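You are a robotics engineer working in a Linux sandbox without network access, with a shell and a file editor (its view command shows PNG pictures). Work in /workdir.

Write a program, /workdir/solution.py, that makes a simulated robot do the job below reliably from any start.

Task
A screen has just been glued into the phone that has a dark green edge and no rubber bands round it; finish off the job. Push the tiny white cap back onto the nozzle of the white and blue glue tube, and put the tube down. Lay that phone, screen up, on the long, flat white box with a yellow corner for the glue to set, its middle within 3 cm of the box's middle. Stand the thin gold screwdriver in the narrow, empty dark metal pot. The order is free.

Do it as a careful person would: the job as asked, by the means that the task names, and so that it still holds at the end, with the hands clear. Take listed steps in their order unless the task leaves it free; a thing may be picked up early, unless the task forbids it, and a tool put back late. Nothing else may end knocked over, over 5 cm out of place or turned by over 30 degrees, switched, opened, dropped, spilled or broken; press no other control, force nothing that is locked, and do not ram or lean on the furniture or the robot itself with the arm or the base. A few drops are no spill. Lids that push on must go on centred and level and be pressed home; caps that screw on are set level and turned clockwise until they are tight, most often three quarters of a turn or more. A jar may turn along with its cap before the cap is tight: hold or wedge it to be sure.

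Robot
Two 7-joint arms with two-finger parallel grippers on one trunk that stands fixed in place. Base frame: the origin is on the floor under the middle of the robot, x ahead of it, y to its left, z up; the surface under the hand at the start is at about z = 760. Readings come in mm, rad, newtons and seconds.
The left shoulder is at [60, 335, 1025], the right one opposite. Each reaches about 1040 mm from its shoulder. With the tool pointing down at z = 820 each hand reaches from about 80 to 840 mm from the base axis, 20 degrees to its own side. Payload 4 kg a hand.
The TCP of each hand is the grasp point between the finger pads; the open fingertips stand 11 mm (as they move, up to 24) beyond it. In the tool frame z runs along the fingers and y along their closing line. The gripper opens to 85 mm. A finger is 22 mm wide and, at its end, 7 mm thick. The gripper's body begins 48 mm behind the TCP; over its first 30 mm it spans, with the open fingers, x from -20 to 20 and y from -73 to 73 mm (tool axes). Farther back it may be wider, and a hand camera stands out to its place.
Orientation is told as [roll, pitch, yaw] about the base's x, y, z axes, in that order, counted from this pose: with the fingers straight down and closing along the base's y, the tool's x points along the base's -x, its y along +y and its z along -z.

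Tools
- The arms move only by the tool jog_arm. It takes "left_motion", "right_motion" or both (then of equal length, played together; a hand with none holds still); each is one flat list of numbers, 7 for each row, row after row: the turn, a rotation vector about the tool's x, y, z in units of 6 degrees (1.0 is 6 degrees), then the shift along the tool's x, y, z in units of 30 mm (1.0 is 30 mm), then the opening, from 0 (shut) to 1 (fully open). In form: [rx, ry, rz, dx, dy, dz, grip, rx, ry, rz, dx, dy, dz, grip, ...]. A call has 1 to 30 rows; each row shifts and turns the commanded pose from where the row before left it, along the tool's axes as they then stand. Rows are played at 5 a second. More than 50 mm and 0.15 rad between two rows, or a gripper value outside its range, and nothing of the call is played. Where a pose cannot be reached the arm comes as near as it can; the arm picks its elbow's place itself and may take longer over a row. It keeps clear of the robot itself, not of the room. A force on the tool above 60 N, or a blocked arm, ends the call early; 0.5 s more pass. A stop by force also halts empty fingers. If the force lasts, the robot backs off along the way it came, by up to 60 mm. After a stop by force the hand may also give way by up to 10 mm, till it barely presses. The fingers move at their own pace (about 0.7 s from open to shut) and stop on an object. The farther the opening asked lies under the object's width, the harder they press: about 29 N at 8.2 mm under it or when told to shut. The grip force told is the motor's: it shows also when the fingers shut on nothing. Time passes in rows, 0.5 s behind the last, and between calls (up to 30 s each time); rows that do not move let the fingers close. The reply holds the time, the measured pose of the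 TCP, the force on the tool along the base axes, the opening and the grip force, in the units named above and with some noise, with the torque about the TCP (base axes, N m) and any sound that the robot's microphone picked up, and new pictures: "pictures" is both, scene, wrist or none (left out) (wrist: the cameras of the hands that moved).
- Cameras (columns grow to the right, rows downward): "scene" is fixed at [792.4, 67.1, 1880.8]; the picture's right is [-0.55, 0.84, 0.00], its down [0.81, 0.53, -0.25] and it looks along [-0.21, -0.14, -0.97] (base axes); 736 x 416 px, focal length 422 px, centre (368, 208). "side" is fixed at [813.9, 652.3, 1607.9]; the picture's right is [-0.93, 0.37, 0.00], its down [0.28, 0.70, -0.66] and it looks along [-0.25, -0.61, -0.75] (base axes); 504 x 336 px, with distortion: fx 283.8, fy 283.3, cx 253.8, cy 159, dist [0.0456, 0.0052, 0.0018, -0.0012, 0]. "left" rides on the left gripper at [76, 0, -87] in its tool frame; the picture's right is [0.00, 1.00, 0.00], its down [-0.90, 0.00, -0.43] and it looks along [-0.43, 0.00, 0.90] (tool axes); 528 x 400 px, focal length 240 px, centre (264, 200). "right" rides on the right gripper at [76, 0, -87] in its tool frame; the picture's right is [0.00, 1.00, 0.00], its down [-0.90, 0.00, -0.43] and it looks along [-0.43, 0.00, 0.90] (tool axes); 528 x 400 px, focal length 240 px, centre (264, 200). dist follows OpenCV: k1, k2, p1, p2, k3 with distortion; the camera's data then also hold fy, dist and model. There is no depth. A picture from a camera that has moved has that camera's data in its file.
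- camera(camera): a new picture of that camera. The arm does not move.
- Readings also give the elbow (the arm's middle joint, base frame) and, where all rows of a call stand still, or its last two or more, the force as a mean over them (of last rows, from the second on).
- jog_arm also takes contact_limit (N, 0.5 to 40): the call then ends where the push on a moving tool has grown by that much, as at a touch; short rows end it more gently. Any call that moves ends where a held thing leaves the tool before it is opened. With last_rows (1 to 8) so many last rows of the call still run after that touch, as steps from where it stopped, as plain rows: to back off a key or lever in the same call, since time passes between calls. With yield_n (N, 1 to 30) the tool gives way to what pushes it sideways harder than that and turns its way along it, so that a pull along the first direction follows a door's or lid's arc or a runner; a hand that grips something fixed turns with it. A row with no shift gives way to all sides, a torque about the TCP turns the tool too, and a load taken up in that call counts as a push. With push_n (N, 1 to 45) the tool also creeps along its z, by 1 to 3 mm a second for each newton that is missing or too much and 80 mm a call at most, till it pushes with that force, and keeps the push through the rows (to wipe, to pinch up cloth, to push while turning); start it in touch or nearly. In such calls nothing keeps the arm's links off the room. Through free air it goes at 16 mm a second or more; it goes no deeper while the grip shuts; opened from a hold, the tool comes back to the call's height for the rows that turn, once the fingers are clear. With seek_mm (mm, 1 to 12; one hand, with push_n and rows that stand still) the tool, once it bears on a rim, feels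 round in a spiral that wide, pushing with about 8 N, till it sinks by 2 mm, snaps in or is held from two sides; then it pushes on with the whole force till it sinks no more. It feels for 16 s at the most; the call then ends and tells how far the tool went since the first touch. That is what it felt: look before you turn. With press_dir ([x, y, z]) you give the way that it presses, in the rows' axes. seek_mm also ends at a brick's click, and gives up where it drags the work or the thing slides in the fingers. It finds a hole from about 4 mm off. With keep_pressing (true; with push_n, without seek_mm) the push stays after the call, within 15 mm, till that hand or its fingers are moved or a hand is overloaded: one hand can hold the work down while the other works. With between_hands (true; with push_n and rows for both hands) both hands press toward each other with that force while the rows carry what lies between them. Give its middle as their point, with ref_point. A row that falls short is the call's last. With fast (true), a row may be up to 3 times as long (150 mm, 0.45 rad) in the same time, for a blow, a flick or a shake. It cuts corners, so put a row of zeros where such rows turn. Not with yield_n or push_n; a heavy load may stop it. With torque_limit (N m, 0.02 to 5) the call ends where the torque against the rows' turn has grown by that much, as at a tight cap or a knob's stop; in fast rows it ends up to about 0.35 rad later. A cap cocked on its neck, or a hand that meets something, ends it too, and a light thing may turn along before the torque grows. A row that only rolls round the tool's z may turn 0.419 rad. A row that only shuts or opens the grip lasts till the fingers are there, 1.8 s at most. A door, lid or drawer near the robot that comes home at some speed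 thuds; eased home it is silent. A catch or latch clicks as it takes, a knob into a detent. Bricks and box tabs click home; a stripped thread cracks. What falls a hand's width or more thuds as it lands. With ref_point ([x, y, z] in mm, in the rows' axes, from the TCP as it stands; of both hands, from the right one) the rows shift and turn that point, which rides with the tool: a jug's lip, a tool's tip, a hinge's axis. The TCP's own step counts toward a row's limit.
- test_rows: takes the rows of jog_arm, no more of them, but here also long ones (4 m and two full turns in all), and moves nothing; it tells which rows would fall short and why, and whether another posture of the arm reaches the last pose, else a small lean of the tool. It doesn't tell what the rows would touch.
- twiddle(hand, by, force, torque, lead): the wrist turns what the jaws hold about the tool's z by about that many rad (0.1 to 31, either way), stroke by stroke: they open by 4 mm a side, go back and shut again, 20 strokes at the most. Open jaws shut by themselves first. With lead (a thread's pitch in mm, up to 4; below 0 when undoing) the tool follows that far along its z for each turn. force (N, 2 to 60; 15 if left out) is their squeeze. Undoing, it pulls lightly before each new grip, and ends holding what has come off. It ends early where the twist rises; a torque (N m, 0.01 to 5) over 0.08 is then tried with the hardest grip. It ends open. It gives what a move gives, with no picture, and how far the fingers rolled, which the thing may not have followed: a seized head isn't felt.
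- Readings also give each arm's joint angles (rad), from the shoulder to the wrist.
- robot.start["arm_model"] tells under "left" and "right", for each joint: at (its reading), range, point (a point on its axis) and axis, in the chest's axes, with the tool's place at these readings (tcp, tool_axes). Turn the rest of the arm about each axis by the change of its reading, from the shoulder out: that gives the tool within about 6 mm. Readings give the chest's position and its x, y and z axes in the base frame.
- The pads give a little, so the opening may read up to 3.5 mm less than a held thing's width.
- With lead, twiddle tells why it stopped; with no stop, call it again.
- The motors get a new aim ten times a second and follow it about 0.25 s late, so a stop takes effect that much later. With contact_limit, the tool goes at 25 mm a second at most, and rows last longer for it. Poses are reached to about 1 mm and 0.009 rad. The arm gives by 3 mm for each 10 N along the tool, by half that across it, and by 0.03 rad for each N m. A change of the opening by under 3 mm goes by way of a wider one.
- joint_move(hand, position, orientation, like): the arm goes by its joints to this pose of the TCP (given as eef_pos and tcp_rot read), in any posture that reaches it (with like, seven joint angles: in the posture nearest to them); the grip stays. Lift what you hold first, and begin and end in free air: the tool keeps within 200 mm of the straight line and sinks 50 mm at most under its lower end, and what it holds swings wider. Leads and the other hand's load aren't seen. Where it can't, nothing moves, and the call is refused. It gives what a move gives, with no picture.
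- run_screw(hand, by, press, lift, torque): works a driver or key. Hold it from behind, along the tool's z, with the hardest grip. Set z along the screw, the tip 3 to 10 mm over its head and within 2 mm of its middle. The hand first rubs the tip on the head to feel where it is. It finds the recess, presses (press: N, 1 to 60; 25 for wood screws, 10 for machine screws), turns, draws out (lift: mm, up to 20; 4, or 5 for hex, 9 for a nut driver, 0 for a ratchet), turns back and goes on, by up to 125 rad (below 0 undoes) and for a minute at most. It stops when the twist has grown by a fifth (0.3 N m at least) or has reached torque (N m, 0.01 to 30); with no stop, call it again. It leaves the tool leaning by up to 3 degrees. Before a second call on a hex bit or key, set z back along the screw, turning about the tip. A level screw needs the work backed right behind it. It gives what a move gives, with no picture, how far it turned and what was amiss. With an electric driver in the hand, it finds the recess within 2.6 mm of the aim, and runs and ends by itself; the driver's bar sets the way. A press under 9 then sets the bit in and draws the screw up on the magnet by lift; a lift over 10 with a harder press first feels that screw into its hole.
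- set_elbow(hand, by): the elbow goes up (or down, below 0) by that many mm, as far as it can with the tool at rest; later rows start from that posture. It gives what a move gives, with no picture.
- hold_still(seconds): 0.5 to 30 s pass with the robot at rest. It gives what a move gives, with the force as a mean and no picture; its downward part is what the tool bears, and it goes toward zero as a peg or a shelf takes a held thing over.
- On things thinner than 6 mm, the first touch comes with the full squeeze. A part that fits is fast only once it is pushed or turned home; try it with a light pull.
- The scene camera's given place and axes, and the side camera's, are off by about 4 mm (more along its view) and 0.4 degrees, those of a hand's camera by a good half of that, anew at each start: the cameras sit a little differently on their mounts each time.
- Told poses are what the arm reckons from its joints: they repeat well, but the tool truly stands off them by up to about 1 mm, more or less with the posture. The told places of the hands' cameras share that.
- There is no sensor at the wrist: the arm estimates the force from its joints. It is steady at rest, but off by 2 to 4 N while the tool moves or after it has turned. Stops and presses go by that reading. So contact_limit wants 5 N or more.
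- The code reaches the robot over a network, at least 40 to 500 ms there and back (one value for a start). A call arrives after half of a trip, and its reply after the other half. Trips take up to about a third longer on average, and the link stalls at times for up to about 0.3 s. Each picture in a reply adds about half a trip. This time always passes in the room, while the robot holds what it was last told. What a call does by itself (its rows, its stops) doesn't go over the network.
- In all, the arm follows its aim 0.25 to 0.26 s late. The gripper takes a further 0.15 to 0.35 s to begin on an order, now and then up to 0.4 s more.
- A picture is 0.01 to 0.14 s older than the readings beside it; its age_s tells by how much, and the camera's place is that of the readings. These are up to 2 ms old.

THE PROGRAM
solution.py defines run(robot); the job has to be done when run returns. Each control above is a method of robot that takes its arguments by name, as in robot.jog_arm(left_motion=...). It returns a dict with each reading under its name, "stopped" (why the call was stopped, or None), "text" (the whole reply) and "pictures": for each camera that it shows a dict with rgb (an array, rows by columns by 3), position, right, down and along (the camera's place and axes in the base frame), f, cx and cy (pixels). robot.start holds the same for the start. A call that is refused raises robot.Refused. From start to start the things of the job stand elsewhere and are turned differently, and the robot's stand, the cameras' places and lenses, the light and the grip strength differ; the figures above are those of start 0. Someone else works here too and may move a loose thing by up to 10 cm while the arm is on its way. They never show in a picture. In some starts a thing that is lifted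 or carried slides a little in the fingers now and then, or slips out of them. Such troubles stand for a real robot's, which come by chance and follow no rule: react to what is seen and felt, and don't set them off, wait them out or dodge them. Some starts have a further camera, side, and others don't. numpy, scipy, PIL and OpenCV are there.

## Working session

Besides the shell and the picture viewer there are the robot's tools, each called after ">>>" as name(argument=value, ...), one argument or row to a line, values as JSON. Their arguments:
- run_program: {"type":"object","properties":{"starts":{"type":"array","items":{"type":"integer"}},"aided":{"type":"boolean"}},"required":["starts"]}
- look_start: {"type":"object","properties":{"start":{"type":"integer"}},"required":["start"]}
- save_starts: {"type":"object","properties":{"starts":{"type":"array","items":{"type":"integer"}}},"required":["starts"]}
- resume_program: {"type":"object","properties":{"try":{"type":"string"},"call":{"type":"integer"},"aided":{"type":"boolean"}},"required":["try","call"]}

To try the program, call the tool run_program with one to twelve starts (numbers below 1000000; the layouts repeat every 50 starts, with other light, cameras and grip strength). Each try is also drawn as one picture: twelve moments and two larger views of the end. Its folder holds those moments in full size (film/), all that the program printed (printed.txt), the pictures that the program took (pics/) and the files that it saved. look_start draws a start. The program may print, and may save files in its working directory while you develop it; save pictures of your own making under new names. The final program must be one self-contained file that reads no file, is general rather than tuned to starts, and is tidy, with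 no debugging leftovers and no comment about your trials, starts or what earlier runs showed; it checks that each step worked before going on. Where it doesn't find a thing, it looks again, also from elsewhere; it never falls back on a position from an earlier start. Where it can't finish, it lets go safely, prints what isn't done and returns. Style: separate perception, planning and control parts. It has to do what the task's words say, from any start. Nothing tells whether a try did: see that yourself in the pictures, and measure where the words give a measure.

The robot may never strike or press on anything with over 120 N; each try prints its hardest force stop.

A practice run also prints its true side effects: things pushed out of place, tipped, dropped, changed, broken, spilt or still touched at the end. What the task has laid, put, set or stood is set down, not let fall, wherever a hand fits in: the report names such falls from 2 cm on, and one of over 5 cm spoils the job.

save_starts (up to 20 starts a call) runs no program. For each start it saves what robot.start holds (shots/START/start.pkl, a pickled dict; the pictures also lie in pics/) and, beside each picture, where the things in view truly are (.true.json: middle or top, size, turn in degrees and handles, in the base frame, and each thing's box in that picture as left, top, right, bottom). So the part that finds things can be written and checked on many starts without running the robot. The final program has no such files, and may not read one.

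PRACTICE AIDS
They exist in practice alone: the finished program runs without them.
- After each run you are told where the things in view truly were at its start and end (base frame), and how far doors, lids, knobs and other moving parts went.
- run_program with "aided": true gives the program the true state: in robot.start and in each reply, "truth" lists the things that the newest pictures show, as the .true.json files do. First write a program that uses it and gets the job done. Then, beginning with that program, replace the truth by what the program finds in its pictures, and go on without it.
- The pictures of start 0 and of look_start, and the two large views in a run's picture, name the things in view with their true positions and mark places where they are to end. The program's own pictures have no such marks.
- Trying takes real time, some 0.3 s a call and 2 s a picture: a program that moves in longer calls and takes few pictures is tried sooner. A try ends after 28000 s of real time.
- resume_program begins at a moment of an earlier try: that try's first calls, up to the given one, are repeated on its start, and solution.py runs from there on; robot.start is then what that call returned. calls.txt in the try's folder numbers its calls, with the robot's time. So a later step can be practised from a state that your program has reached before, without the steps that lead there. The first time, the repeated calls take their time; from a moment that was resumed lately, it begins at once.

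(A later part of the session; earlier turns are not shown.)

```bash
cd /workdir; ls; wc -l src/* dev/*
```

```text
dev
pics
runs
shots
solution.py
src
start0
     94 src/00_base.py
     95 src/05_things.py
    160 src/10_view.py
     68 src/11_shapes.py
    250 src/12_eyes.py
     34 src/18_bench.py
     87 src/20_kin.py
    358 src/22_plan.py
    128 src/30_control.py
    295 src/40_job.py
      1 dev/aided.sh
      7 dev/crop.py
     62 dev/ctl0.py
     26 dev/e1.py
     21 dev/e2.py
     21 dev/e3.py
     16 dev/e4.py
     14 dev/e5.py
     14 dev/e6.py
      1 dev/exp.sh
     11 dev/h1.py
    136 dev/job0.py
     40 dev/lib0.py
     56 dev/log.py
  21512 dev/m1.png
  11389 dev/m2.png
     63 dev/mock.py
     13 dev/mont.py
     46 dev/pe.py
      8 dev/pk.py
     26 dev/stub.py
      9 dev/summ.py
     17 dev/t1.py
     21 dev/t2.py
     21 dev/tc.py
     31 dev/td.py
      6 dev/tdr.py
     15 dev/th.py
     10 dev/tri.py
     25 dev/truth.py
     11 dev/ts.py
      1 dev/ts.sh
     41 dev/tsr.py
      7 dev/zoom.py
  35267 total
```

```bash
cd /workdir; cat src/00_base.py src/05_things.py src/10_view.py
```

```text
"""Finish a phone repair: cap the glue tube, stand the screwdriver in its pot, lay the phone on its box.

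Lengths are in mm and angles in radians. Poses are 4 x 4 matrices, in the base frame unless named otherwise.
The file has four parts: perception, planning, control and the job that strings them together.
"""
import copy
import functools
import itertools
import re
from dataclasses import dataclass, field, replace

import cv2
import numpy as np
from scipy import ndimage, optimize, spatial
from scipy.spatial.transform import Rotation, Slerp

BENCH_Z = 760.0
SIDES = ("left", "right")
OUTWARD = {"left": 1, "right": -1}
X, Y, Z = np.eye(3)
TOOL_DOWN = np.diag([-1.0, 1.0, -1.0])
FULL_GAP = 85.0
CAMERA_MOUNT = np.array([76.0, 0.0, -87.0])


class Trouble(Exception):
    """A step did not work out."""


class Slip(Trouble):
    """A thing has left the fingers."""

    def __init__(self, thing):
        super().__init__(f"the {thing.name} is not in the fingers")
        self.thing = thing


def unit(v):
    v = np.asarray(v, float)
    return v / np.linalg.norm(v, axis=-1, keepdims=True)


def turn(axis, angle):
    return Rotation.from_rotvec(unit(axis) * angle).as_matrix()


def turn_vector(rotation):
    return Rotation.from_matrix(rotation).as_rotvec()


def heading(yaw):
    return np.array([np.cos(yaw), np.sin(yaw), 0.0])


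def wrap(angle, period=2 * np.pi):
    return (angle + period / 2) % period - period / 2


def frame(position, rotation=np.eye(3)):
    pose = np.eye(4)
    pose[:3, :3], pose[:3, 3] = rotation, position
    return pose


def axes_from(z, x):
    """The rotation with this z axis whose x axis comes nearest to the given one."""
    z = unit(z)
    x = unit(x - z * (x @ z))
    return np.column_stack([x, np.cross(z, x), z])


def shifted(pose, by):
    return frame(pose[:3, 3] + by, pose[:3, :3])


def apply(pose, points):
    return np.asarray(points, float) @ pose[:3, :3].T + pose[:3, 3]


def between(a, b, share):
    step = Rotation.from_rotvec(share * turn_vector(a[:3, :3].T @ b[:3, :3])).as_matrix()
    return frame(a[:3, 3] + share * (b[:3, 3] - a[:3, 3]), a[:3, :3] @ step)


def pose_gap(a, b):
    """Distance and angle between two poses."""
    return np.linalg.norm(a[:3, 3] - b[:3, 3]), np.linalg.norm(turn_vector(a[:3, :3].T @ b[:3, :3]))


def finger_reach(gap):
    """How far the fingertips stand beyond the TCP at this opening."""
    return float(np.interp(gap, [0, 9, 20, 40, 60, 74.5, 85], [23.9, 24.3, 24.1, 22.6, 19.0, 15.3, 11.0]))


# Length, width and height of each thing. Its x axis runs along its length: to the nozzle, the tip or the mouth.
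SIZES = {"tube": (102, 42, 24), "cap": (18, 11, 11), "driver": (100, 8, 8),
         "phone": (158, 74, 8), "box": (190, 95, 18), "pot": (32, 32, 70)}
# A tapering thing lies with its x axis rising by this angle and its middle at this height.
TAPERS = {"tube": (np.radians(6), 8.0), "cap": (np.radians(7), 4.7)}
POT_FLOOR = 3.0


@dataclass
class Thing:
    name: str
    pose: np.ndarray
    size: tuple

    @classmethod
    def lying(cls, name, place, yaw, base=BENCH_Z):
        size, rotation = SIZES[name], turn(Z, yaw)
        height = size[2] / 2
        if name in TAPERS:
            rise, height = TAPERS[name]
            rotation = rotation @ turn(Y, -rise)
        return cls(name, frame([place[0], place[1], base + height], rotation), size)

    @classmethod
    def standing(cls, name, place, yaw=0.0, base=BENCH_Z):
        size = SIZES[name]
        return cls(name, frame([place[0], place[1], base + size[0] / 2], turn(Z, yaw) @ turn(Y, np.pi / 2)), size)

    def resting(self, place, yaw):
        """The same thing, the same way up, elsewhere on the bench."""
        return (Thing.standing if self.upright else Thing.lying)(self.name, place, yaw)

    def at(self, pose):
        return Thing(self.name, pose, self.size)

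    @property
    def centre(self):
        return self.pose[:3, 3]

    @property
    def axis(self):
        return self.pose[:3, 0]

    @property
    def front(self):
        return self.centre + self.axis * self.size[0] / 2

    @property
    def yaw(self):
        return np.arctan2(-self.pose[0, 1], self.pose[1, 1])

    @property
    def upright(self):
        return abs(self.axis[2]) > 0.7

    @property
    def raised(self):
        """Whether it rests, wholly or in part, on something else than the bench."""
        return self.centre[2] > self.resting(self.centre, self.yaw).centre[2] + 0.5

    def corners(self):
        return apply(self.pose, np.array(list(itertools.product((-0.5, 0.5), repeat=3))) * self.size)

    def points(self):
        grid = [np.linspace(-s / 2, s / 2, 2 + int(s / 12)) for s in self.size]
        return apply(self.pose, np.array(list(itertools.product(*grid))))

    def distance(self, points):
        outside = np.abs((points - self.centre) @ self.pose[:3, :3]) - np.array(self.size) / 2
        return np.linalg.norm(np.maximum(outside, 0), axis=-1) + np.minimum(outside.max(-1), 0)


def cap_seat(tube_pose):
    """The pose of the cap when it sits on the tube."""
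    return tube_pose @ frame([(SIZES["tube"][0] + SIZES["cap"][0]) / 2, 0, 0], turn(Z, np.pi))


def hand_parts(gap):
    """The hand as prisms in the tool frame, each given by two rectangles (x from, x to, y from, y to, z).

    The first two are the finger pads.
    """
    tip, half = finger_reach(gap), gap / 2
    knuckle = 46 + 27 * gap / FULL_GAP
    finger = [[(-11, 11, half, half + 7.5, tip), (-11, 11, half, half + 7.5, tip - 38)],
              [(-9, 9, half + 7, half + 12, tip - 9), (-11, 11, half + 7, half + 18, tip - 38)],
              [(-19, 19, half + 2, half + 21, tip - 38), (-20, 20, 8, knuckle, -62)]]
    parts = [[(a, b, s * c, s * d, z) for a, b, c, d, z in part] for part in finger for s in (1, -1)]
    for rectangle, near, far in [((-20, 20, -knuckle, knuckle), -57, -78), ((-34, 34, -34, 34), -78, -310),
                                 ((38, 101, -14, 14), -76, -112), ((38, 87, -48, 48), -137, -165),
                                 ((-58, -38, -15, 15), -77, -115)]:
        parts.append([(*rectangle, near), (*rectangle, far)])
    return [np.array([[[(x, y, r[4]) for y in r[2:4]] for x in r[:2]] for r in part], float) for part in parts]


# ======================================================================================================
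# Perception
# ======================================================================================================

def ramp(values, low, high):
    return np.clip((values - low) / (high - low), 0, 1)


def colour_cues(image):
    """How much each pixel looks like each kind of surface, from 0 to 1, judged against the bench's wood."""
    red, green, blue = np.moveaxis(image, 2, 0)
    # Where the red channel is at its limit, pale yellow is overexposed wood.
    burnt = ramp(red, 242, 252) * ramp(blue / (green + 1), 0.35, 0.45)
    red = red + burnt * np.maximum(2 * green - blue - red, 0)
    warmth, saturation = (red - green) / (red + 12), (red - blue) / (red + 12)
    hue = (green - blue) / np.maximum(red - blue, 10)
    orange = (warmth > 0.18) & (warmth < 0.55) & (saturation > 0.4) & (red > 70)
    wood_level, wood_hue = (np.percentile(red[orange], 65), np.median(hue[orange])) if orange.any() else (200, 0.48)
    brightness = image.max(2) / wood_level
    dark = 1 - ramp(brightness, 0.3, 0.5)
    cool = 1 - ramp(warmth, 0.08, 0.2)
    gold = ramp(hue - wood_hue, 0.05, 0.17) * ramp(saturation, 0.25, 0.45) * ramp(brightness, 0.2, 0.4)
    wood = (1 - dark) * (1 - cool) * (1 - gold)
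    # Thin metal shows by how its colour differs from that of the wood right around it.
    ground = cv2.blur(image * wood[..., None], (41, 41)) / (cv2.blur(wood, (41, 41))[..., None] + 1e-3)
    redder, greener, bluer = np.moveaxis(np.log((image + 15) / (ground + 15)), 2, 0)
    steel = ramp(bluer - greener, 0.06, 0.22)
    return {"dark": dark, "dim": 1 - ramp(brightness, 0.42, 0.62), "wood": wood, "gold": gold,
            "pale": np.maximum(cool, steel) * ramp(brightness, 0.35, 0.6),
            "metal": ramp(greener - redder, 0.02, 0.08), "brass": ramp(greener - bluer, 0.04, 0.18), "steel": steel}


class View:
    """A picture with its camera. A hand's own fingers are masked in the pictures of its camera."""

    def __init__(self, picture, tool=None, gap=None, mount_error=np.zeros(3)):
        self.tool, self.gap = tool, gap
        self.position = np.array(picture["position"]) + (0 if tool is None else tool[:3, :3] @ mount_error)
        self.axes = np.array([picture[name] for name in ("right", "down", "along")])
        self.focal = np.array([picture["f"], picture.get("fy", picture["f"])])
        self.centre = np.array([picture["cx"], picture["cy"]]) - 0.5
        self.distortion = picture.get("dist")
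        self.image = cv2.GaussianBlur(np.asarray(picture["rgb"], np.float32), (0, 0), 0.6)
        self.cues = colour_cues(self.image)
        self.open = np.ones(self.image.shape[:2], np.float32)
        if tool is not None:
            for part in hand_parts(gap)[:7]:
                cv2.fillConvexPoly(self.open, self.silhouette(apply(tool, part)), 0)

    def silhouette(self, part):
        return np.int32(cv2.convexHull(self.project(part)).round())

    def without(self, things, rims=()):
        """The same view with these things masked, and with the rims of some others."""
        view = copy.copy(self)
        view.open = self.open.copy()
        for thing, filled_in in [(thing, True) for thing in things] + [(thing, False) for thing in rims]:
            for part in shape_of(thing):
                if ((part - self.position) @ self.axes[2]).min() > 5:
                    cv2.polylines(view.open, [self.silhouette(part)], True, 0, 4 if filled_in else 5)
                    if filled_in:
                        cv2.fillConvexPoly(view.open, self.silhouette(part), 0)
        return view

    def project(self, points):
        """The pixels of points, one row for each."""
        local = (np.reshape(points, (-1, 3)) - self.position) @ self.axes.T
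        x, y = (local[:, :2] / np.maximum(local[:, 2:], 1)).T
        if self.distortion is not None:
            k1, k2, p1, p2, k3 = self.distortion
            r2 = np.minimum(x * x + y * y, 2)
            radial = 1 + r2 * (k1 + r2 * (k2 + r2 * k3))
            x, y = (x * radial + 2 * p1 * x * y + p2 * (r2 + 2 * x * x),
                    y * radial + 2 * p2 * x * y + p1 * (r2 + 2 * y * y))
        return np.float32(np.clip(np.column_stack([x, y]) * self.focal + self.centre, -1e4, 1e4))

    def outline(self, parts, hidden_by=()):
        """Points on the outline of convex parts as seen from here, with their outward normals in the picture."""
        hulls = []
        for part in (*parts, *hidden_by):
            pixels = self.project(part)
            order = cv2.convexHull(pixels, returnPoints=False)[:, 0]
            hulls.append((np.reshape(part, (-1, 3))[order], pixels[order]))
        points, normals = [], []
        for k, (corners, pixels) in enumerate(hulls[:len(parts)]):
            steps = np.roll(pixels, -1, 0) - pixels
            lengths = np.linalg.norm(steps, axis=1) + 1e-6
            stations = np.arange(0.5, lengths.sum(), max(1.5, lengths.sum() / 120))
            side = np.searchsorted(np.cumsum(lengths), stations).clip(0, len(steps) - 1)
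            share = 1 - (np.cumsum(lengths)[side] - stations) / lengths[side]
            found = corners[side] + (np.roll(corners, -1, 0) - corners)[side] * share[:, None]
            free = np.array([all(cv2.pointPolygonTest(other, pixel.tolist(), True) < -1
                                 for j, (_, other) in enumerate(hulls) if j != k) for pixel in self.project(found)], bool)
            points.append(found[free])
            normals.append((steps[:, ::-1] * [1, -1] / lengths[:, None])[side][free])
        return np.vstack(points), np.vstack(normals)

    def edge_strength(self, pixels, normals, offsets):
        """How much it looks like the edge of a thing at each offset along each normal, from 0 to 1."""
        def along(image, shift):
            return sample(image, pixels[:, None] + normals[:, None] * (offsets + shift)[:, None])

        inner, outer = along(self.image, -1), along(self.image, 1)
        contrast = np.linalg.norm(outer - inner, axis=2) / (np.linalg.norm(outer + inner, axis=2) / 2 + 60)
        wood, dark = (along(self.cues[cue], 2) - along(self.cues[cue], -2) for cue in ("wood", "dark"))
        return contrast / (contrast + 0.3) * (0.4 + 0.6 * np.maximum(wood, -dark).clip(0))


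def sample(image, pixels, outside=cv2.BORDER_REPLICATE):
    return cv2.remap(image, np.float32(pixels), None, cv2.INTER_LINEAR, borderMode=outside)


def fit_outline(parts, pose, views, twists, stiffness=0.01, hidden_by=()):
    """The pose at which the outline of the parts lies best on edges in the views, and how well it does, from 0 to 1.

    Each twist is a way in which the pose may be off, as far as it may: a shift and a turn about the pose's origin.
    """
    twists, total, quality = np.array(twists, float), np.zeros(len(twists)), 0.0
    grid = np.array(list(itertools.product(np.linspace(-1, 1, 11 if len(twists) < 4 else 7), repeat=len(twists))))
    for scale in (1.0, 0.5, 0.25, 0.1):
        scores, count = np.zeros(len(grid)), 10
        for view in views:
            points, normals = view.outline([apply(pose, part) for part in parts], hidden_by)
            pixels = view.project(points)
            if len(points):
                around = pixels[:, None] + normals[:, None] * np.array([[-2], [2]])
                keep = sample(view.open, around, cv2.BORDER_CONSTANT).min(1) > 0.9
                points, normals, pixels = points[keep], normals[keep], pixels[keep]
            if not len(points):
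                continue
            motions = [twist[:3] + np.cross(twist[3:], points - pose[:3, 3]) for twist in twists * scale]
            rates = np.array([((view.project(points + motion / 10) - pixels) * normals).sum(1) * 10 for motion in motions])
            reach = int(np.abs(rates).sum(0).max() * 4) + 12
            strength = view.edge_strength(pixels, normals, np.arange(-reach, reach + 1) / 4)
            strength = ndimage.gaussian_filter1d(strength, 1 + np.abs(rates).mean() / 2, axis=1)
            scores += strength[np.arange(len(points)), np.rint(grid @ rates * 4).astype(int) + reach].sum(1)
            count += len(points)
        best = np.argmax(scores / count - stiffness * ((total + grid * scale) ** 2).sum(1))
        step, quality = grid[best] * scale @ twists, scores[best] / count
        total += grid[best] * scale
        pose = frame(pose[:3, 3] + step[:3], Rotation.from_rotvec(step[3:]).as_matrix() @ pose[:3, :3])
    return pose, quality


def twists(shifts=(), turns=()):
    return [[*shift, 0, 0, 0] for shift in shifts] + [[0, 0, 0, *axis] for axis in turns]


def mount_error(shots):
    """How far a hand's camera sits from its told place, in the tool frame, as shown by where its open fingers appear.

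    Each shot is a picture with the pose of the tool.
    """
    views = [View({**picture, "position": apply(np.linalg.inv(tool), picture["position"]),
                   **{name: picture[name] @ tool[:3, :3] for name in ("right", "down", "along")}})
             for picture, tool in shots]
    pad = np.array([(x * width, y, z) for width, z in ((9.4, 10.3), (11.3, -27.2)) for x in (-1, 1) for y in (42.5, 50.3)])
    pose, _ = fit_outline([pad, pad * [1, -1, 1]], np.eye(4), views, twists(8 * np.eye(3)),
                          hidden_by=hand_parts(FULL_GAP)[2:6])
    return -pose[:3, 3]
```

```bash
cd /workdir; cat src/11_shapes.py src/12_eyes.py src/18_bench.py
```

```text
def lathe(*stations):
    """A convex part, from its cross-sections along x: (x, radius) or (x, half width, half height)."""
    angles = np.linspace(0, 2 * np.pi, 20, endpoint=False)
    return np.array([(x, radii[0] * np.cos(a), radii[-1] * np.sin(a)) for x, *radii in stations for a in angles])


def slab(size, rounding):
    """A flat convex part with rounded corners."""
    angles = (np.arange(24) + 0.5) * np.pi / 12
    around = np.column_stack([np.cos(angles), np.sin(angles)])
    rim = np.sign(around) * (np.array(size[:2]) / 2 - rounding) + around * rounding
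    return np.array([(*corner, z * size[2] / 2) for corner in rim for z in (-1, 1)])


SHAPES = {
    "tube": [lathe((-51, 21, 0.8), (36, 14.5, 12), (42, 5)), lathe((42, 4.5), (51, 4.5)), lathe((51, 0.7), (63, 0.7))],
    "cap": [lathe((9, 5.5), (1, 5), (-9, 2.4))],
    "driver": [lathe((-50, 3.8), (12, 3.8), (20, 2)), lathe((20, 1.3), (50, 1.3))],
    "phone": [slab(SIZES["phone"], 9)],
    "box": [slab(SIZES["box"], 0.5)],
    "pot": [lathe((-35, 16), (35, 16))[:, ::-1]],
}
# How far the outline of each thing is slid along and across it, and turned, when it is fitted to pictures.
LEEWAYS = {"tube": (8, 8, 0.13), "cap": (4, 4, 0.45), "driver": (2, 5, 0.08),
           "phone": (12, 12, 0.12), "box": (12, 12, 0.1), "pot": (5, 5, 0)}


def shape_of(thing):
    return [apply(thing.pose, part) for part in SHAPES[thing.name]] if thing.name in SHAPES else [thing.corners()]


def area(xs, ys):
    return np.array(list(itertools.product(xs, ys)), float)


def filled(length, width):
    return area(*(np.linspace(-extent / 2, extent / 2, 2 + extent // 3) for extent in (length, width)))


def around(*corners):
    """Points along the polygon with these corners and their mirror images across the x axis."""
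    loop = np.array([*corners, *[(x, -y) for x, y in corners[::-1]], corners[0]], float)
    return np.vstack([np.linspace(a, b, 2 + int(np.linalg.norm(b - a) / 3)) for a, b in zip(loop, loop[1:])])


def rings(*radii):
    return np.array([radius * heading(angle)[:2] for radius in radii for angle in np.arange(16) * np.pi / 8])


TUBE_BODY = np.array([(x, share * (16 - x / 16)) for x in range(-47, 37, 4) for share in (-0.9, -0.45, 0, 0.45, 0.9)])
# What tells each thing: (cue, whether it is there, at which height, at which points seen from above).
# Half of the first mark has to be in sight.
MARKS = {
    "box": [("wood", False, 18, filled(180, 87)), ("pale", True, 18, around((-91, 43), (91, 43))),
            ("wood", True, 9, around((-107, 60), (107, 60)))],
    "phone": [("wood", False, 8, filled(150, 66)), ("dark", True, 8, around((-73, 32), (73, 32))),
              ("dark", False, 4, around((-87, 45), (87, 45)))],
    "tube": [("pale", True, 11, TUBE_BODY), ("pale", False, 8, around((-57, 28), (36, 22), (52, 10)))],
    "pot": [("dim", True, 3, rings(5, 11)), ("dim", True, 35, rings(5, 11)), ("wood", False, 70, rings(7, 13)),
            ("dark", False, 0, rings(25))],
    "driver": [("metal", True, 4, area(range(-48, 49), [0])), ("metal", False, 4, around((-57, 8), (57, 8))),
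               ("brass", True, 4, area(range(-46, 16), (-3, 3))), ("brass", False, 4, area(range(24, 50), (-3, 3))),
               ("steel", True, 4, area(range(23, 48), [0])),
               ("steel", False, 4, around((-57, 4), (18, 4), (22, 7), (57, 7)))],
    "cap": [("pale", True, 5, rings(0.5, 2.5)), ("pale", False, 4, rings(14))],
}


class Chart:
    """The colour cues of several views, laid onto level planes over a part of the bench. Rows run along x."""

    STEP = 2.0

    def __init__(self, views, low, high, near_edge=None):
        self.views, self.layers = views, {}
        self.places = np.stack(np.meshgrid(*[np.arange(a, b, self.STEP) for a, b in zip(low, high)], indexing="ij"), -1)
        self.on_wood = np.ones(self.places.shape[:2], bool)
        if near_edge:
            self.on_wood = np.abs(self.places[..., 0] - near_edge - Bench.DEPTH / 2) < Bench.DEPTH / 2 - 2

    def readings(self, cue, height):
        """What each view shows of a cue, and how much that counts: 1 for the nearest, 0 beyond the wood."""
        points = np.dstack([self.places, np.full(self.on_wood.shape, BENCH_Z + height)])
        values, nearness, seen = [], [], []
        for view in self.views:
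            pixels = view.project(points).reshape(self.places.shape)
            values.append(sample(view.cues[cue], pixels))
            nearness.append(np.linalg.norm(points - view.position, axis=2) ** -3)
            seen.append(sample(view.open, pixels, cv2.BORDER_CONSTANT) * self.on_wood)
        return np.array(values), nearness / np.max(nearness, 0) * seen

    def layer(self, cue, height):
        """The mean of a cue over the views, weighted by how well it is known, and that weight."""
        if (cue, height) not in self.layers:
            values, weights = self.readings(cue, height)
            total = np.maximum(weights.sum(0), 0.9)
            self.layers[cue, height] = np.float32([(values * weights).sum(0), weights.sum(0)] / total)
        return self.layers[cue, height]

    def match(self, name, yaw, base):
        """How well a thing's marks agree with the views at each place, from 0 to 1."""
        shares, least_seen = [], 0.9 if name == "cap" else 0.55
        for cue, present, height, points in MARKS[name]:
            cells = np.rint(points @ turn(Z, yaw)[:2, :2].T / self.STEP).astype(int)
            half = np.abs(cells).max(0)
            kernel = np.zeros(2 * half + 1, np.float32)
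            np.add.at(kernel, tuple((cells + half).T), 1 / len(cells))
            value, known = self.layer(cue, base + height)
            agreeing, seen = (cv2.filter2D(image, -1, kernel, borderType=cv2.BORDER_CONSTANT)
                              for image in (value if present else known - value, known))
            shares.append((agreeing + 0.02) / (seen + 0.04) if shares else agreeing / np.maximum(seen, least_seen))
        return np.prod(np.maximum(shares, 0), 0) ** (2 / len(shares))

    def candidates(self, name, yaws, bases, bias):
        """The places, apart from each other, where a thing's marks agree best, as (place, yaw, agreement)."""
        scores = np.max([[self.match(name, yaw, base) for yaw in yaws] for base in bases], 0)
        best = (scores.max(0) + bias) * self.on_wood
        while True:
            row, column = np.unravel_index(best.argmax(), best.shape)
            yield self.places[row, column], yaws[scores[:, row, column].argmax()], best[row, column]
            best[np.linalg.norm(self.places - self.places[row, column], axis=2) < SIZES[name][0] / 4 + 12] = 0

    def patches(self, spread):
        """The patches where the wood is covered in all views, as glare does not do, each with its box.

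        A spread over 1 bridges small gaps.
        """
        wood, weights = self.readings("wood", 5)
        counted = weights > 0.2
        covered = ((ndimage.minimum_filter(wood, (1, spread, spread)) < 0.5) | ~counted).all(0) & counted.any(0)
        labels, count = ndimage.label(covered & ndimage.binary_erosion(self.on_wood, iterations=4))
        for label in range(1, count + 1):
            centre, extents, angle = cv2.minAreaRect(np.float32(self.places[labels == label]))
            height = 12 if min(extents) < 50 else 30
            yield labels == label, Thing("clutter", frame([*centre, BENCH_Z + height / 2], turn(Z, np.radians(angle))),
                                         (extents[0] + 5, extents[1] + 5, height))

    def larger_than(self, size):
        """The places that are covered by something clearly larger than this."""
        cells = [cells for cells, box in self.patches(3) if max(box.size) > size[0] + 27 or min(box.size[:2]) > size[1] + 24]
        return ndimage.binary_dilation(np.any([*cells, np.zeros_like(self.on_wood)], 0))


def settled(thing, support, margin):
    """A thing that rests on the bench, raised and tilted as far as it overlaps a support that is grown by a margin."""
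    points = filled(*((2, 2) if thing.name == "cap" else thing.size[:2])) @ turn(Z, thing.yaw)[:2, :2].T
    over = support.distance(np.insert(points + thing.centre[:2], 2, support.centre[2], 1)) < margin
    if not over.any():
        return thing
    heights = over * (support.corners()[:, 2].max() - BENCH_Z)
    rise, *slope = optimize.linprog([1, 0, 0], -np.insert(points, 0, 1, 1), -heights, bounds=(None, None)).x
    tilt = axes_from([-slope[0], -slope[1], 1], X)
    return thing.at(frame(thing.centre + Z * rise, tilt @ thing.pose[:3, :3]))


def refined(thing, views):
    """The thing, slid and turned a little so that its outline fits the views, and how well it then does."""
    along, across, swing = LEEWAYS[thing.name]
    ahead = heading(thing.yaw)
    ways = twists([ahead * along, np.cross(Z, ahead) * across], [Z * swing] if swing and not thing.upright else [])
    pose, quality = fit_outline(SHAPES[thing.name], thing.pose, views, ways)
    return thing.at(pose), quality


def resting_fits(flat, support, views):
    """Yields the refined thing as it would lie on the bench, and as it would lie on or against a support."""
    fit = refined(flat, views)
    if not (support and settled(fit[0], support, -2.5).raised):
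        yield fit
    if support and (raised := settled(flat, support, 5)).raised:
        for margin in (2, 0.5):
            raised = refined(raised, views)[0]
            raised = settled(flat.resting(raised.centre, raised.yaw), support, margin)
        yield refined(raised, views)


def postures(name, place, yaw):
    """The ways in which a thing may rest on the bench where its marks were found."""
    if name == "cap":
        return [Thing.standing(name, place)] + [Thing.lying(name, place, k * np.pi / 4) for k in range(8)]
    reversed_too = [Thing.lying(name, place - 10 * heading(yaw)[:2], yaw + np.pi)] if name == "tube" else []
    return [Thing.lying(name, place, yaw)] + reversed_too


def cue_at(views, cue, points):
    """The mean of a cue over those of the points that are in sight, in which nearer views count for more."""
    total, seen = 0.0, 1e-12
    for view in views:
        pixels = view.project(points)[None]
        weights = sample(view.open, pixels, cv2.BORDER_CONSTANT) / np.linalg.norm(points - view.position, axis=1) ** 3
        total, seen = total + (weights * sample(view.cues[cue], pixels)).sum(), seen + weights.sum()
    return total / seen


def cap_is_on(tube, views):
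    """Whether the nozzle ends in something pale that is wider than its needle."""
    def pale(aside):
        return cue_at(views, "pale", apply(tube.pose, np.insert(area(range(55, 62), (-aside, aside)), 2, 0, 1)))

    NOTE("on", tube, pale(3.5), pale(11))
    return pale(3.5) - pale(11) > 0.4


def driver_is_in(pot, views):
    """Whether a gold handle leans out of the pot in some direction."""
    foot = pot.centre - Z * pot.size[2] / 2
    handles = [foot + Z * POT_FLOOR + np.outer(range(72, 98), unit(Z + heading(yaw) * slope)) - heading(yaw) * back
               for yaw in np.radians(range(0, 360, 15)) for slope, back in ((0.05, 0), (0.15, 0), (0.25, 6), (0.33, 12))]
    NOTE("in", pot, max(cue_at(views, "gold", handle) for handle in handles), 0)
    return max(cue_at(views, "gold", handle) for handle in handles) > 0.35


class Eyes:
    """Finds the things in pictures and keeps the Bench up to date with what a survey shows."""

    # The yaws, in degrees, at which each thing is looked for.
    YAWS = {"box": range(0, 180, 5), "phone": range(0, 180, 5), "tube": range(0, 360, 8), "pot": [0],
            "driver": range(0, 360, 4), "cap": [0]}
    # The least agreement of its marks, and the least quality of its outline, at which a thing counts as seen.
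    LEAST = {"box": (0.45, 0.2), "phone": (0.45, 0.2), "tube": (0.45, 0.2), "pot": (0.45, 0.15),
             "driver": (0.48, 0.1), "cap": (0.65, 0.17)}
    # What each thing may have come to lie on.
    SUPPORTS = {"phone": "box", "tube": "phone", "driver": "phone", "cap": "phone"}
    SIDE_LIMIT = 600.0

    def __init__(self, bench):
        self.bench = bench
        self.mount_errors = {}

    def view(self, side, picture, tool, gap=FULL_GAP):
        return View(picture, tool, gap, self.mount_errors[side])

    def find_near_edge(self, views):
        chart = Chart(views, (350, -300), (1100, 300))
        wood, known = chart.layer("wood", 0)
        profile = (2 * wood - known).sum(1) / np.maximum(known.sum(1), 50)
        band = np.ones(15)
        template = np.concatenate([-band, band, np.full(int(Bench.DEPTH / 2) - 2 * len(band), 0.2), band, -band])
        self.bench.near_edge = chart.places[np.correlate(profile, template).argmax() + len(band), 0, 0] - 1

    def search(self, name, chart, support):
        """The thing where it fits best, or None. The place where it was last seen has the benefit of a doubt."""
        best, most, before = None, 0.0, self.bench.things.get(name)
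        bases = [0, support.size[2]] if support and name == "phone" else [0]
        aside = -1.0 * (np.abs(chart.places[..., 1]) > self.SIDE_LIMIT)
        candidates = chart.candidates(name, np.radians(self.YAWS[name]), bases, aside)
        for place, yaw, agreement in itertools.islice(candidates, 6 if name == "cap" else 3):
            for flat in postures(name, place, yaw) if agreement > self.LEAST[name][0] else ():
                for thing, quality in resting_fits(flat, support, chart.views):
                    NOTE(name, thing, agreement, quality)
                    familiar = before and np.linalg.norm(place - before.centre[:2]) < 12
                    score = agreement ** 3 * quality * (1.5 if familiar else 1)
                    if quality > self.LEAST[name][1] and score > most:
                        best, most = thing, score
        return best

    def survey(self, shots):
        """Finds everything anew. The shots of each side are pictures, with the poses of the wide open hand."""
        for side in shots.keys() - self.mount_errors.keys():
            self.mount_errors[side] = mount_error(shots[side])
        views = [self.view(side, *shot) for side in shots for shot in shots[side]]
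        self.find_near_edge(views)
        bench, things = self.bench, {}

        def chart_of_the_rest(support=None):
            known = [thing for thing in things.values() if thing is not support]
            if bench.capped and "tube" in things:
                known.append(Thing("cap", cap_seat(things["tube"].pose), SIZES["cap"]))
            return Chart([view.without(known, [support] if support else []) for view in views],
                         (bench.near_edge - 50, -670), (bench.near_edge + Bench.DEPTH + 50, 670), bench.near_edge)

        for name in self.YAWS:
            if {"cap": bench.capped, "driver": bench.potted}.get(name):
                continue
            support = things.get(self.SUPPORTS.get(name))
            chart = chart_of_the_rest(support)
            if name in ("driver", "cap"):
                chart.on_wood &= ~chart_of_the_rest().larger_than(SIZES[name])
            if thing := self.search(name, chart, support):
                things[name] = thing
                if name == "tube":
                    bench.capped = cap_is_on(thing, views)
        bench.things = things
        bench.clutter = [box for _, box in chart_of_the_rest().patches(1) if max(box.size) > 28 and min(box.size) > 10]

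    def find_again(self, thing, views):
        """The thing as it now lies if that is about where it was, else None."""
        reach, middle = thing.size[0] / 2, thing.centre[:2]
        chart = Chart(views, middle - 2 * reach - 20, middle + 2 * reach + 20, self.bench.near_edge)
        away = np.linalg.norm(chart.places - middle, axis=2)
        base = thing.centre[2] - thing.resting(middle, 0).centre[2]
        place, _, agreement = next(chart.candidates(thing.name, thing.yaw + np.radians([0, -4, 4]), [base],
                                                    np.where(away < reach, -0.002 * away, -1)))
        found, quality = refined(thing.at(shifted(thing.pose, [*place - middle, 0])), views)
        NOTE(thing.name, found, agreement, quality, np.linalg.norm(place - middle))
        return found


def is_still_there(thing, views):
    """Whether the pot or the box, of which little is in sight, shows where it was."""
    cue, _, height, points = MARKS[thing.name][1]
    points = np.insert(points, 2, height - thing.size[2] / 2, 1)
    if thing.name == "pot":
        points = np.vstack([points + Z * up for up in (0, 12, 24, 32)])
    NOTE(thing.name, thing, cue_at(views, cue, apply(thing.pose, points)), refined(thing, views)[1], 0)


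def find_held(thing, tool, views):
    """A held thing as it now sits in the fingers, between which it may have slid and turned."""
    x, y, z = tool[:3, :3].T
    pivot = frame(apply(tool, [0, 0, 15]), thing.pose[:3, :3])
    offset = np.linalg.inv(pivot) @ thing.pose
    ways = twists([5 * x, 5 * z, 2 * y], [0.08 * y] + ([0.08 * z] if thing.name == "tube" else []))
    pose, quality = fit_outline([apply(offset, part) for part in SHAPES[thing.name]], pivot, views, ways)
    NOTE(thing.name, thing, quality)
    return thing.at(pose @ offset)
@dataclass
class Bench:
    """What is known of the bench: the x of its near edge, the job's things and other things."""
    near_edge: float = 0.0
    things: dict = field(default_factory=dict)
    clutter: list = field(default_factory=list)
    capped: bool = False
    potted: bool = False
    DEPTH = 272.0

    def __getitem__(self, name):
        if name not in self.things:
            raise Trouble(f"the {name} was not found")
        return self.things[name]

    @property
    def missing(self):
        stowed = {"cap": self.capped, "driver": self.potted}
        return [name for name in SIZES if name not in self.things and not stowed.get(name)]

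    def distance(self, points, ignore=()):
        others = [thing for name, thing in self.things.items() if name not in ignore] + self.clutter
        if self.potted and "pot" in self.things:
            others.append(Thing("handle", shifted(self["pot"].pose, Z * 53), (48, 48, 36)))
        return min([np.inf] + [thing.distance(points).min() for thing in others])

    def has_room(self, thing, space, margin=28.0):
        """Whether a thing would lie this far from all others and, with a margin, that far within the bench."""
        points = thing.points()
        depth = points[:, 0] - self.near_edge
        inside = depth.min() > 22 and (not margin or depth.max() < self.DEPTH - margin)
        return inside and self.distance(points, [thing.name]) > space
```

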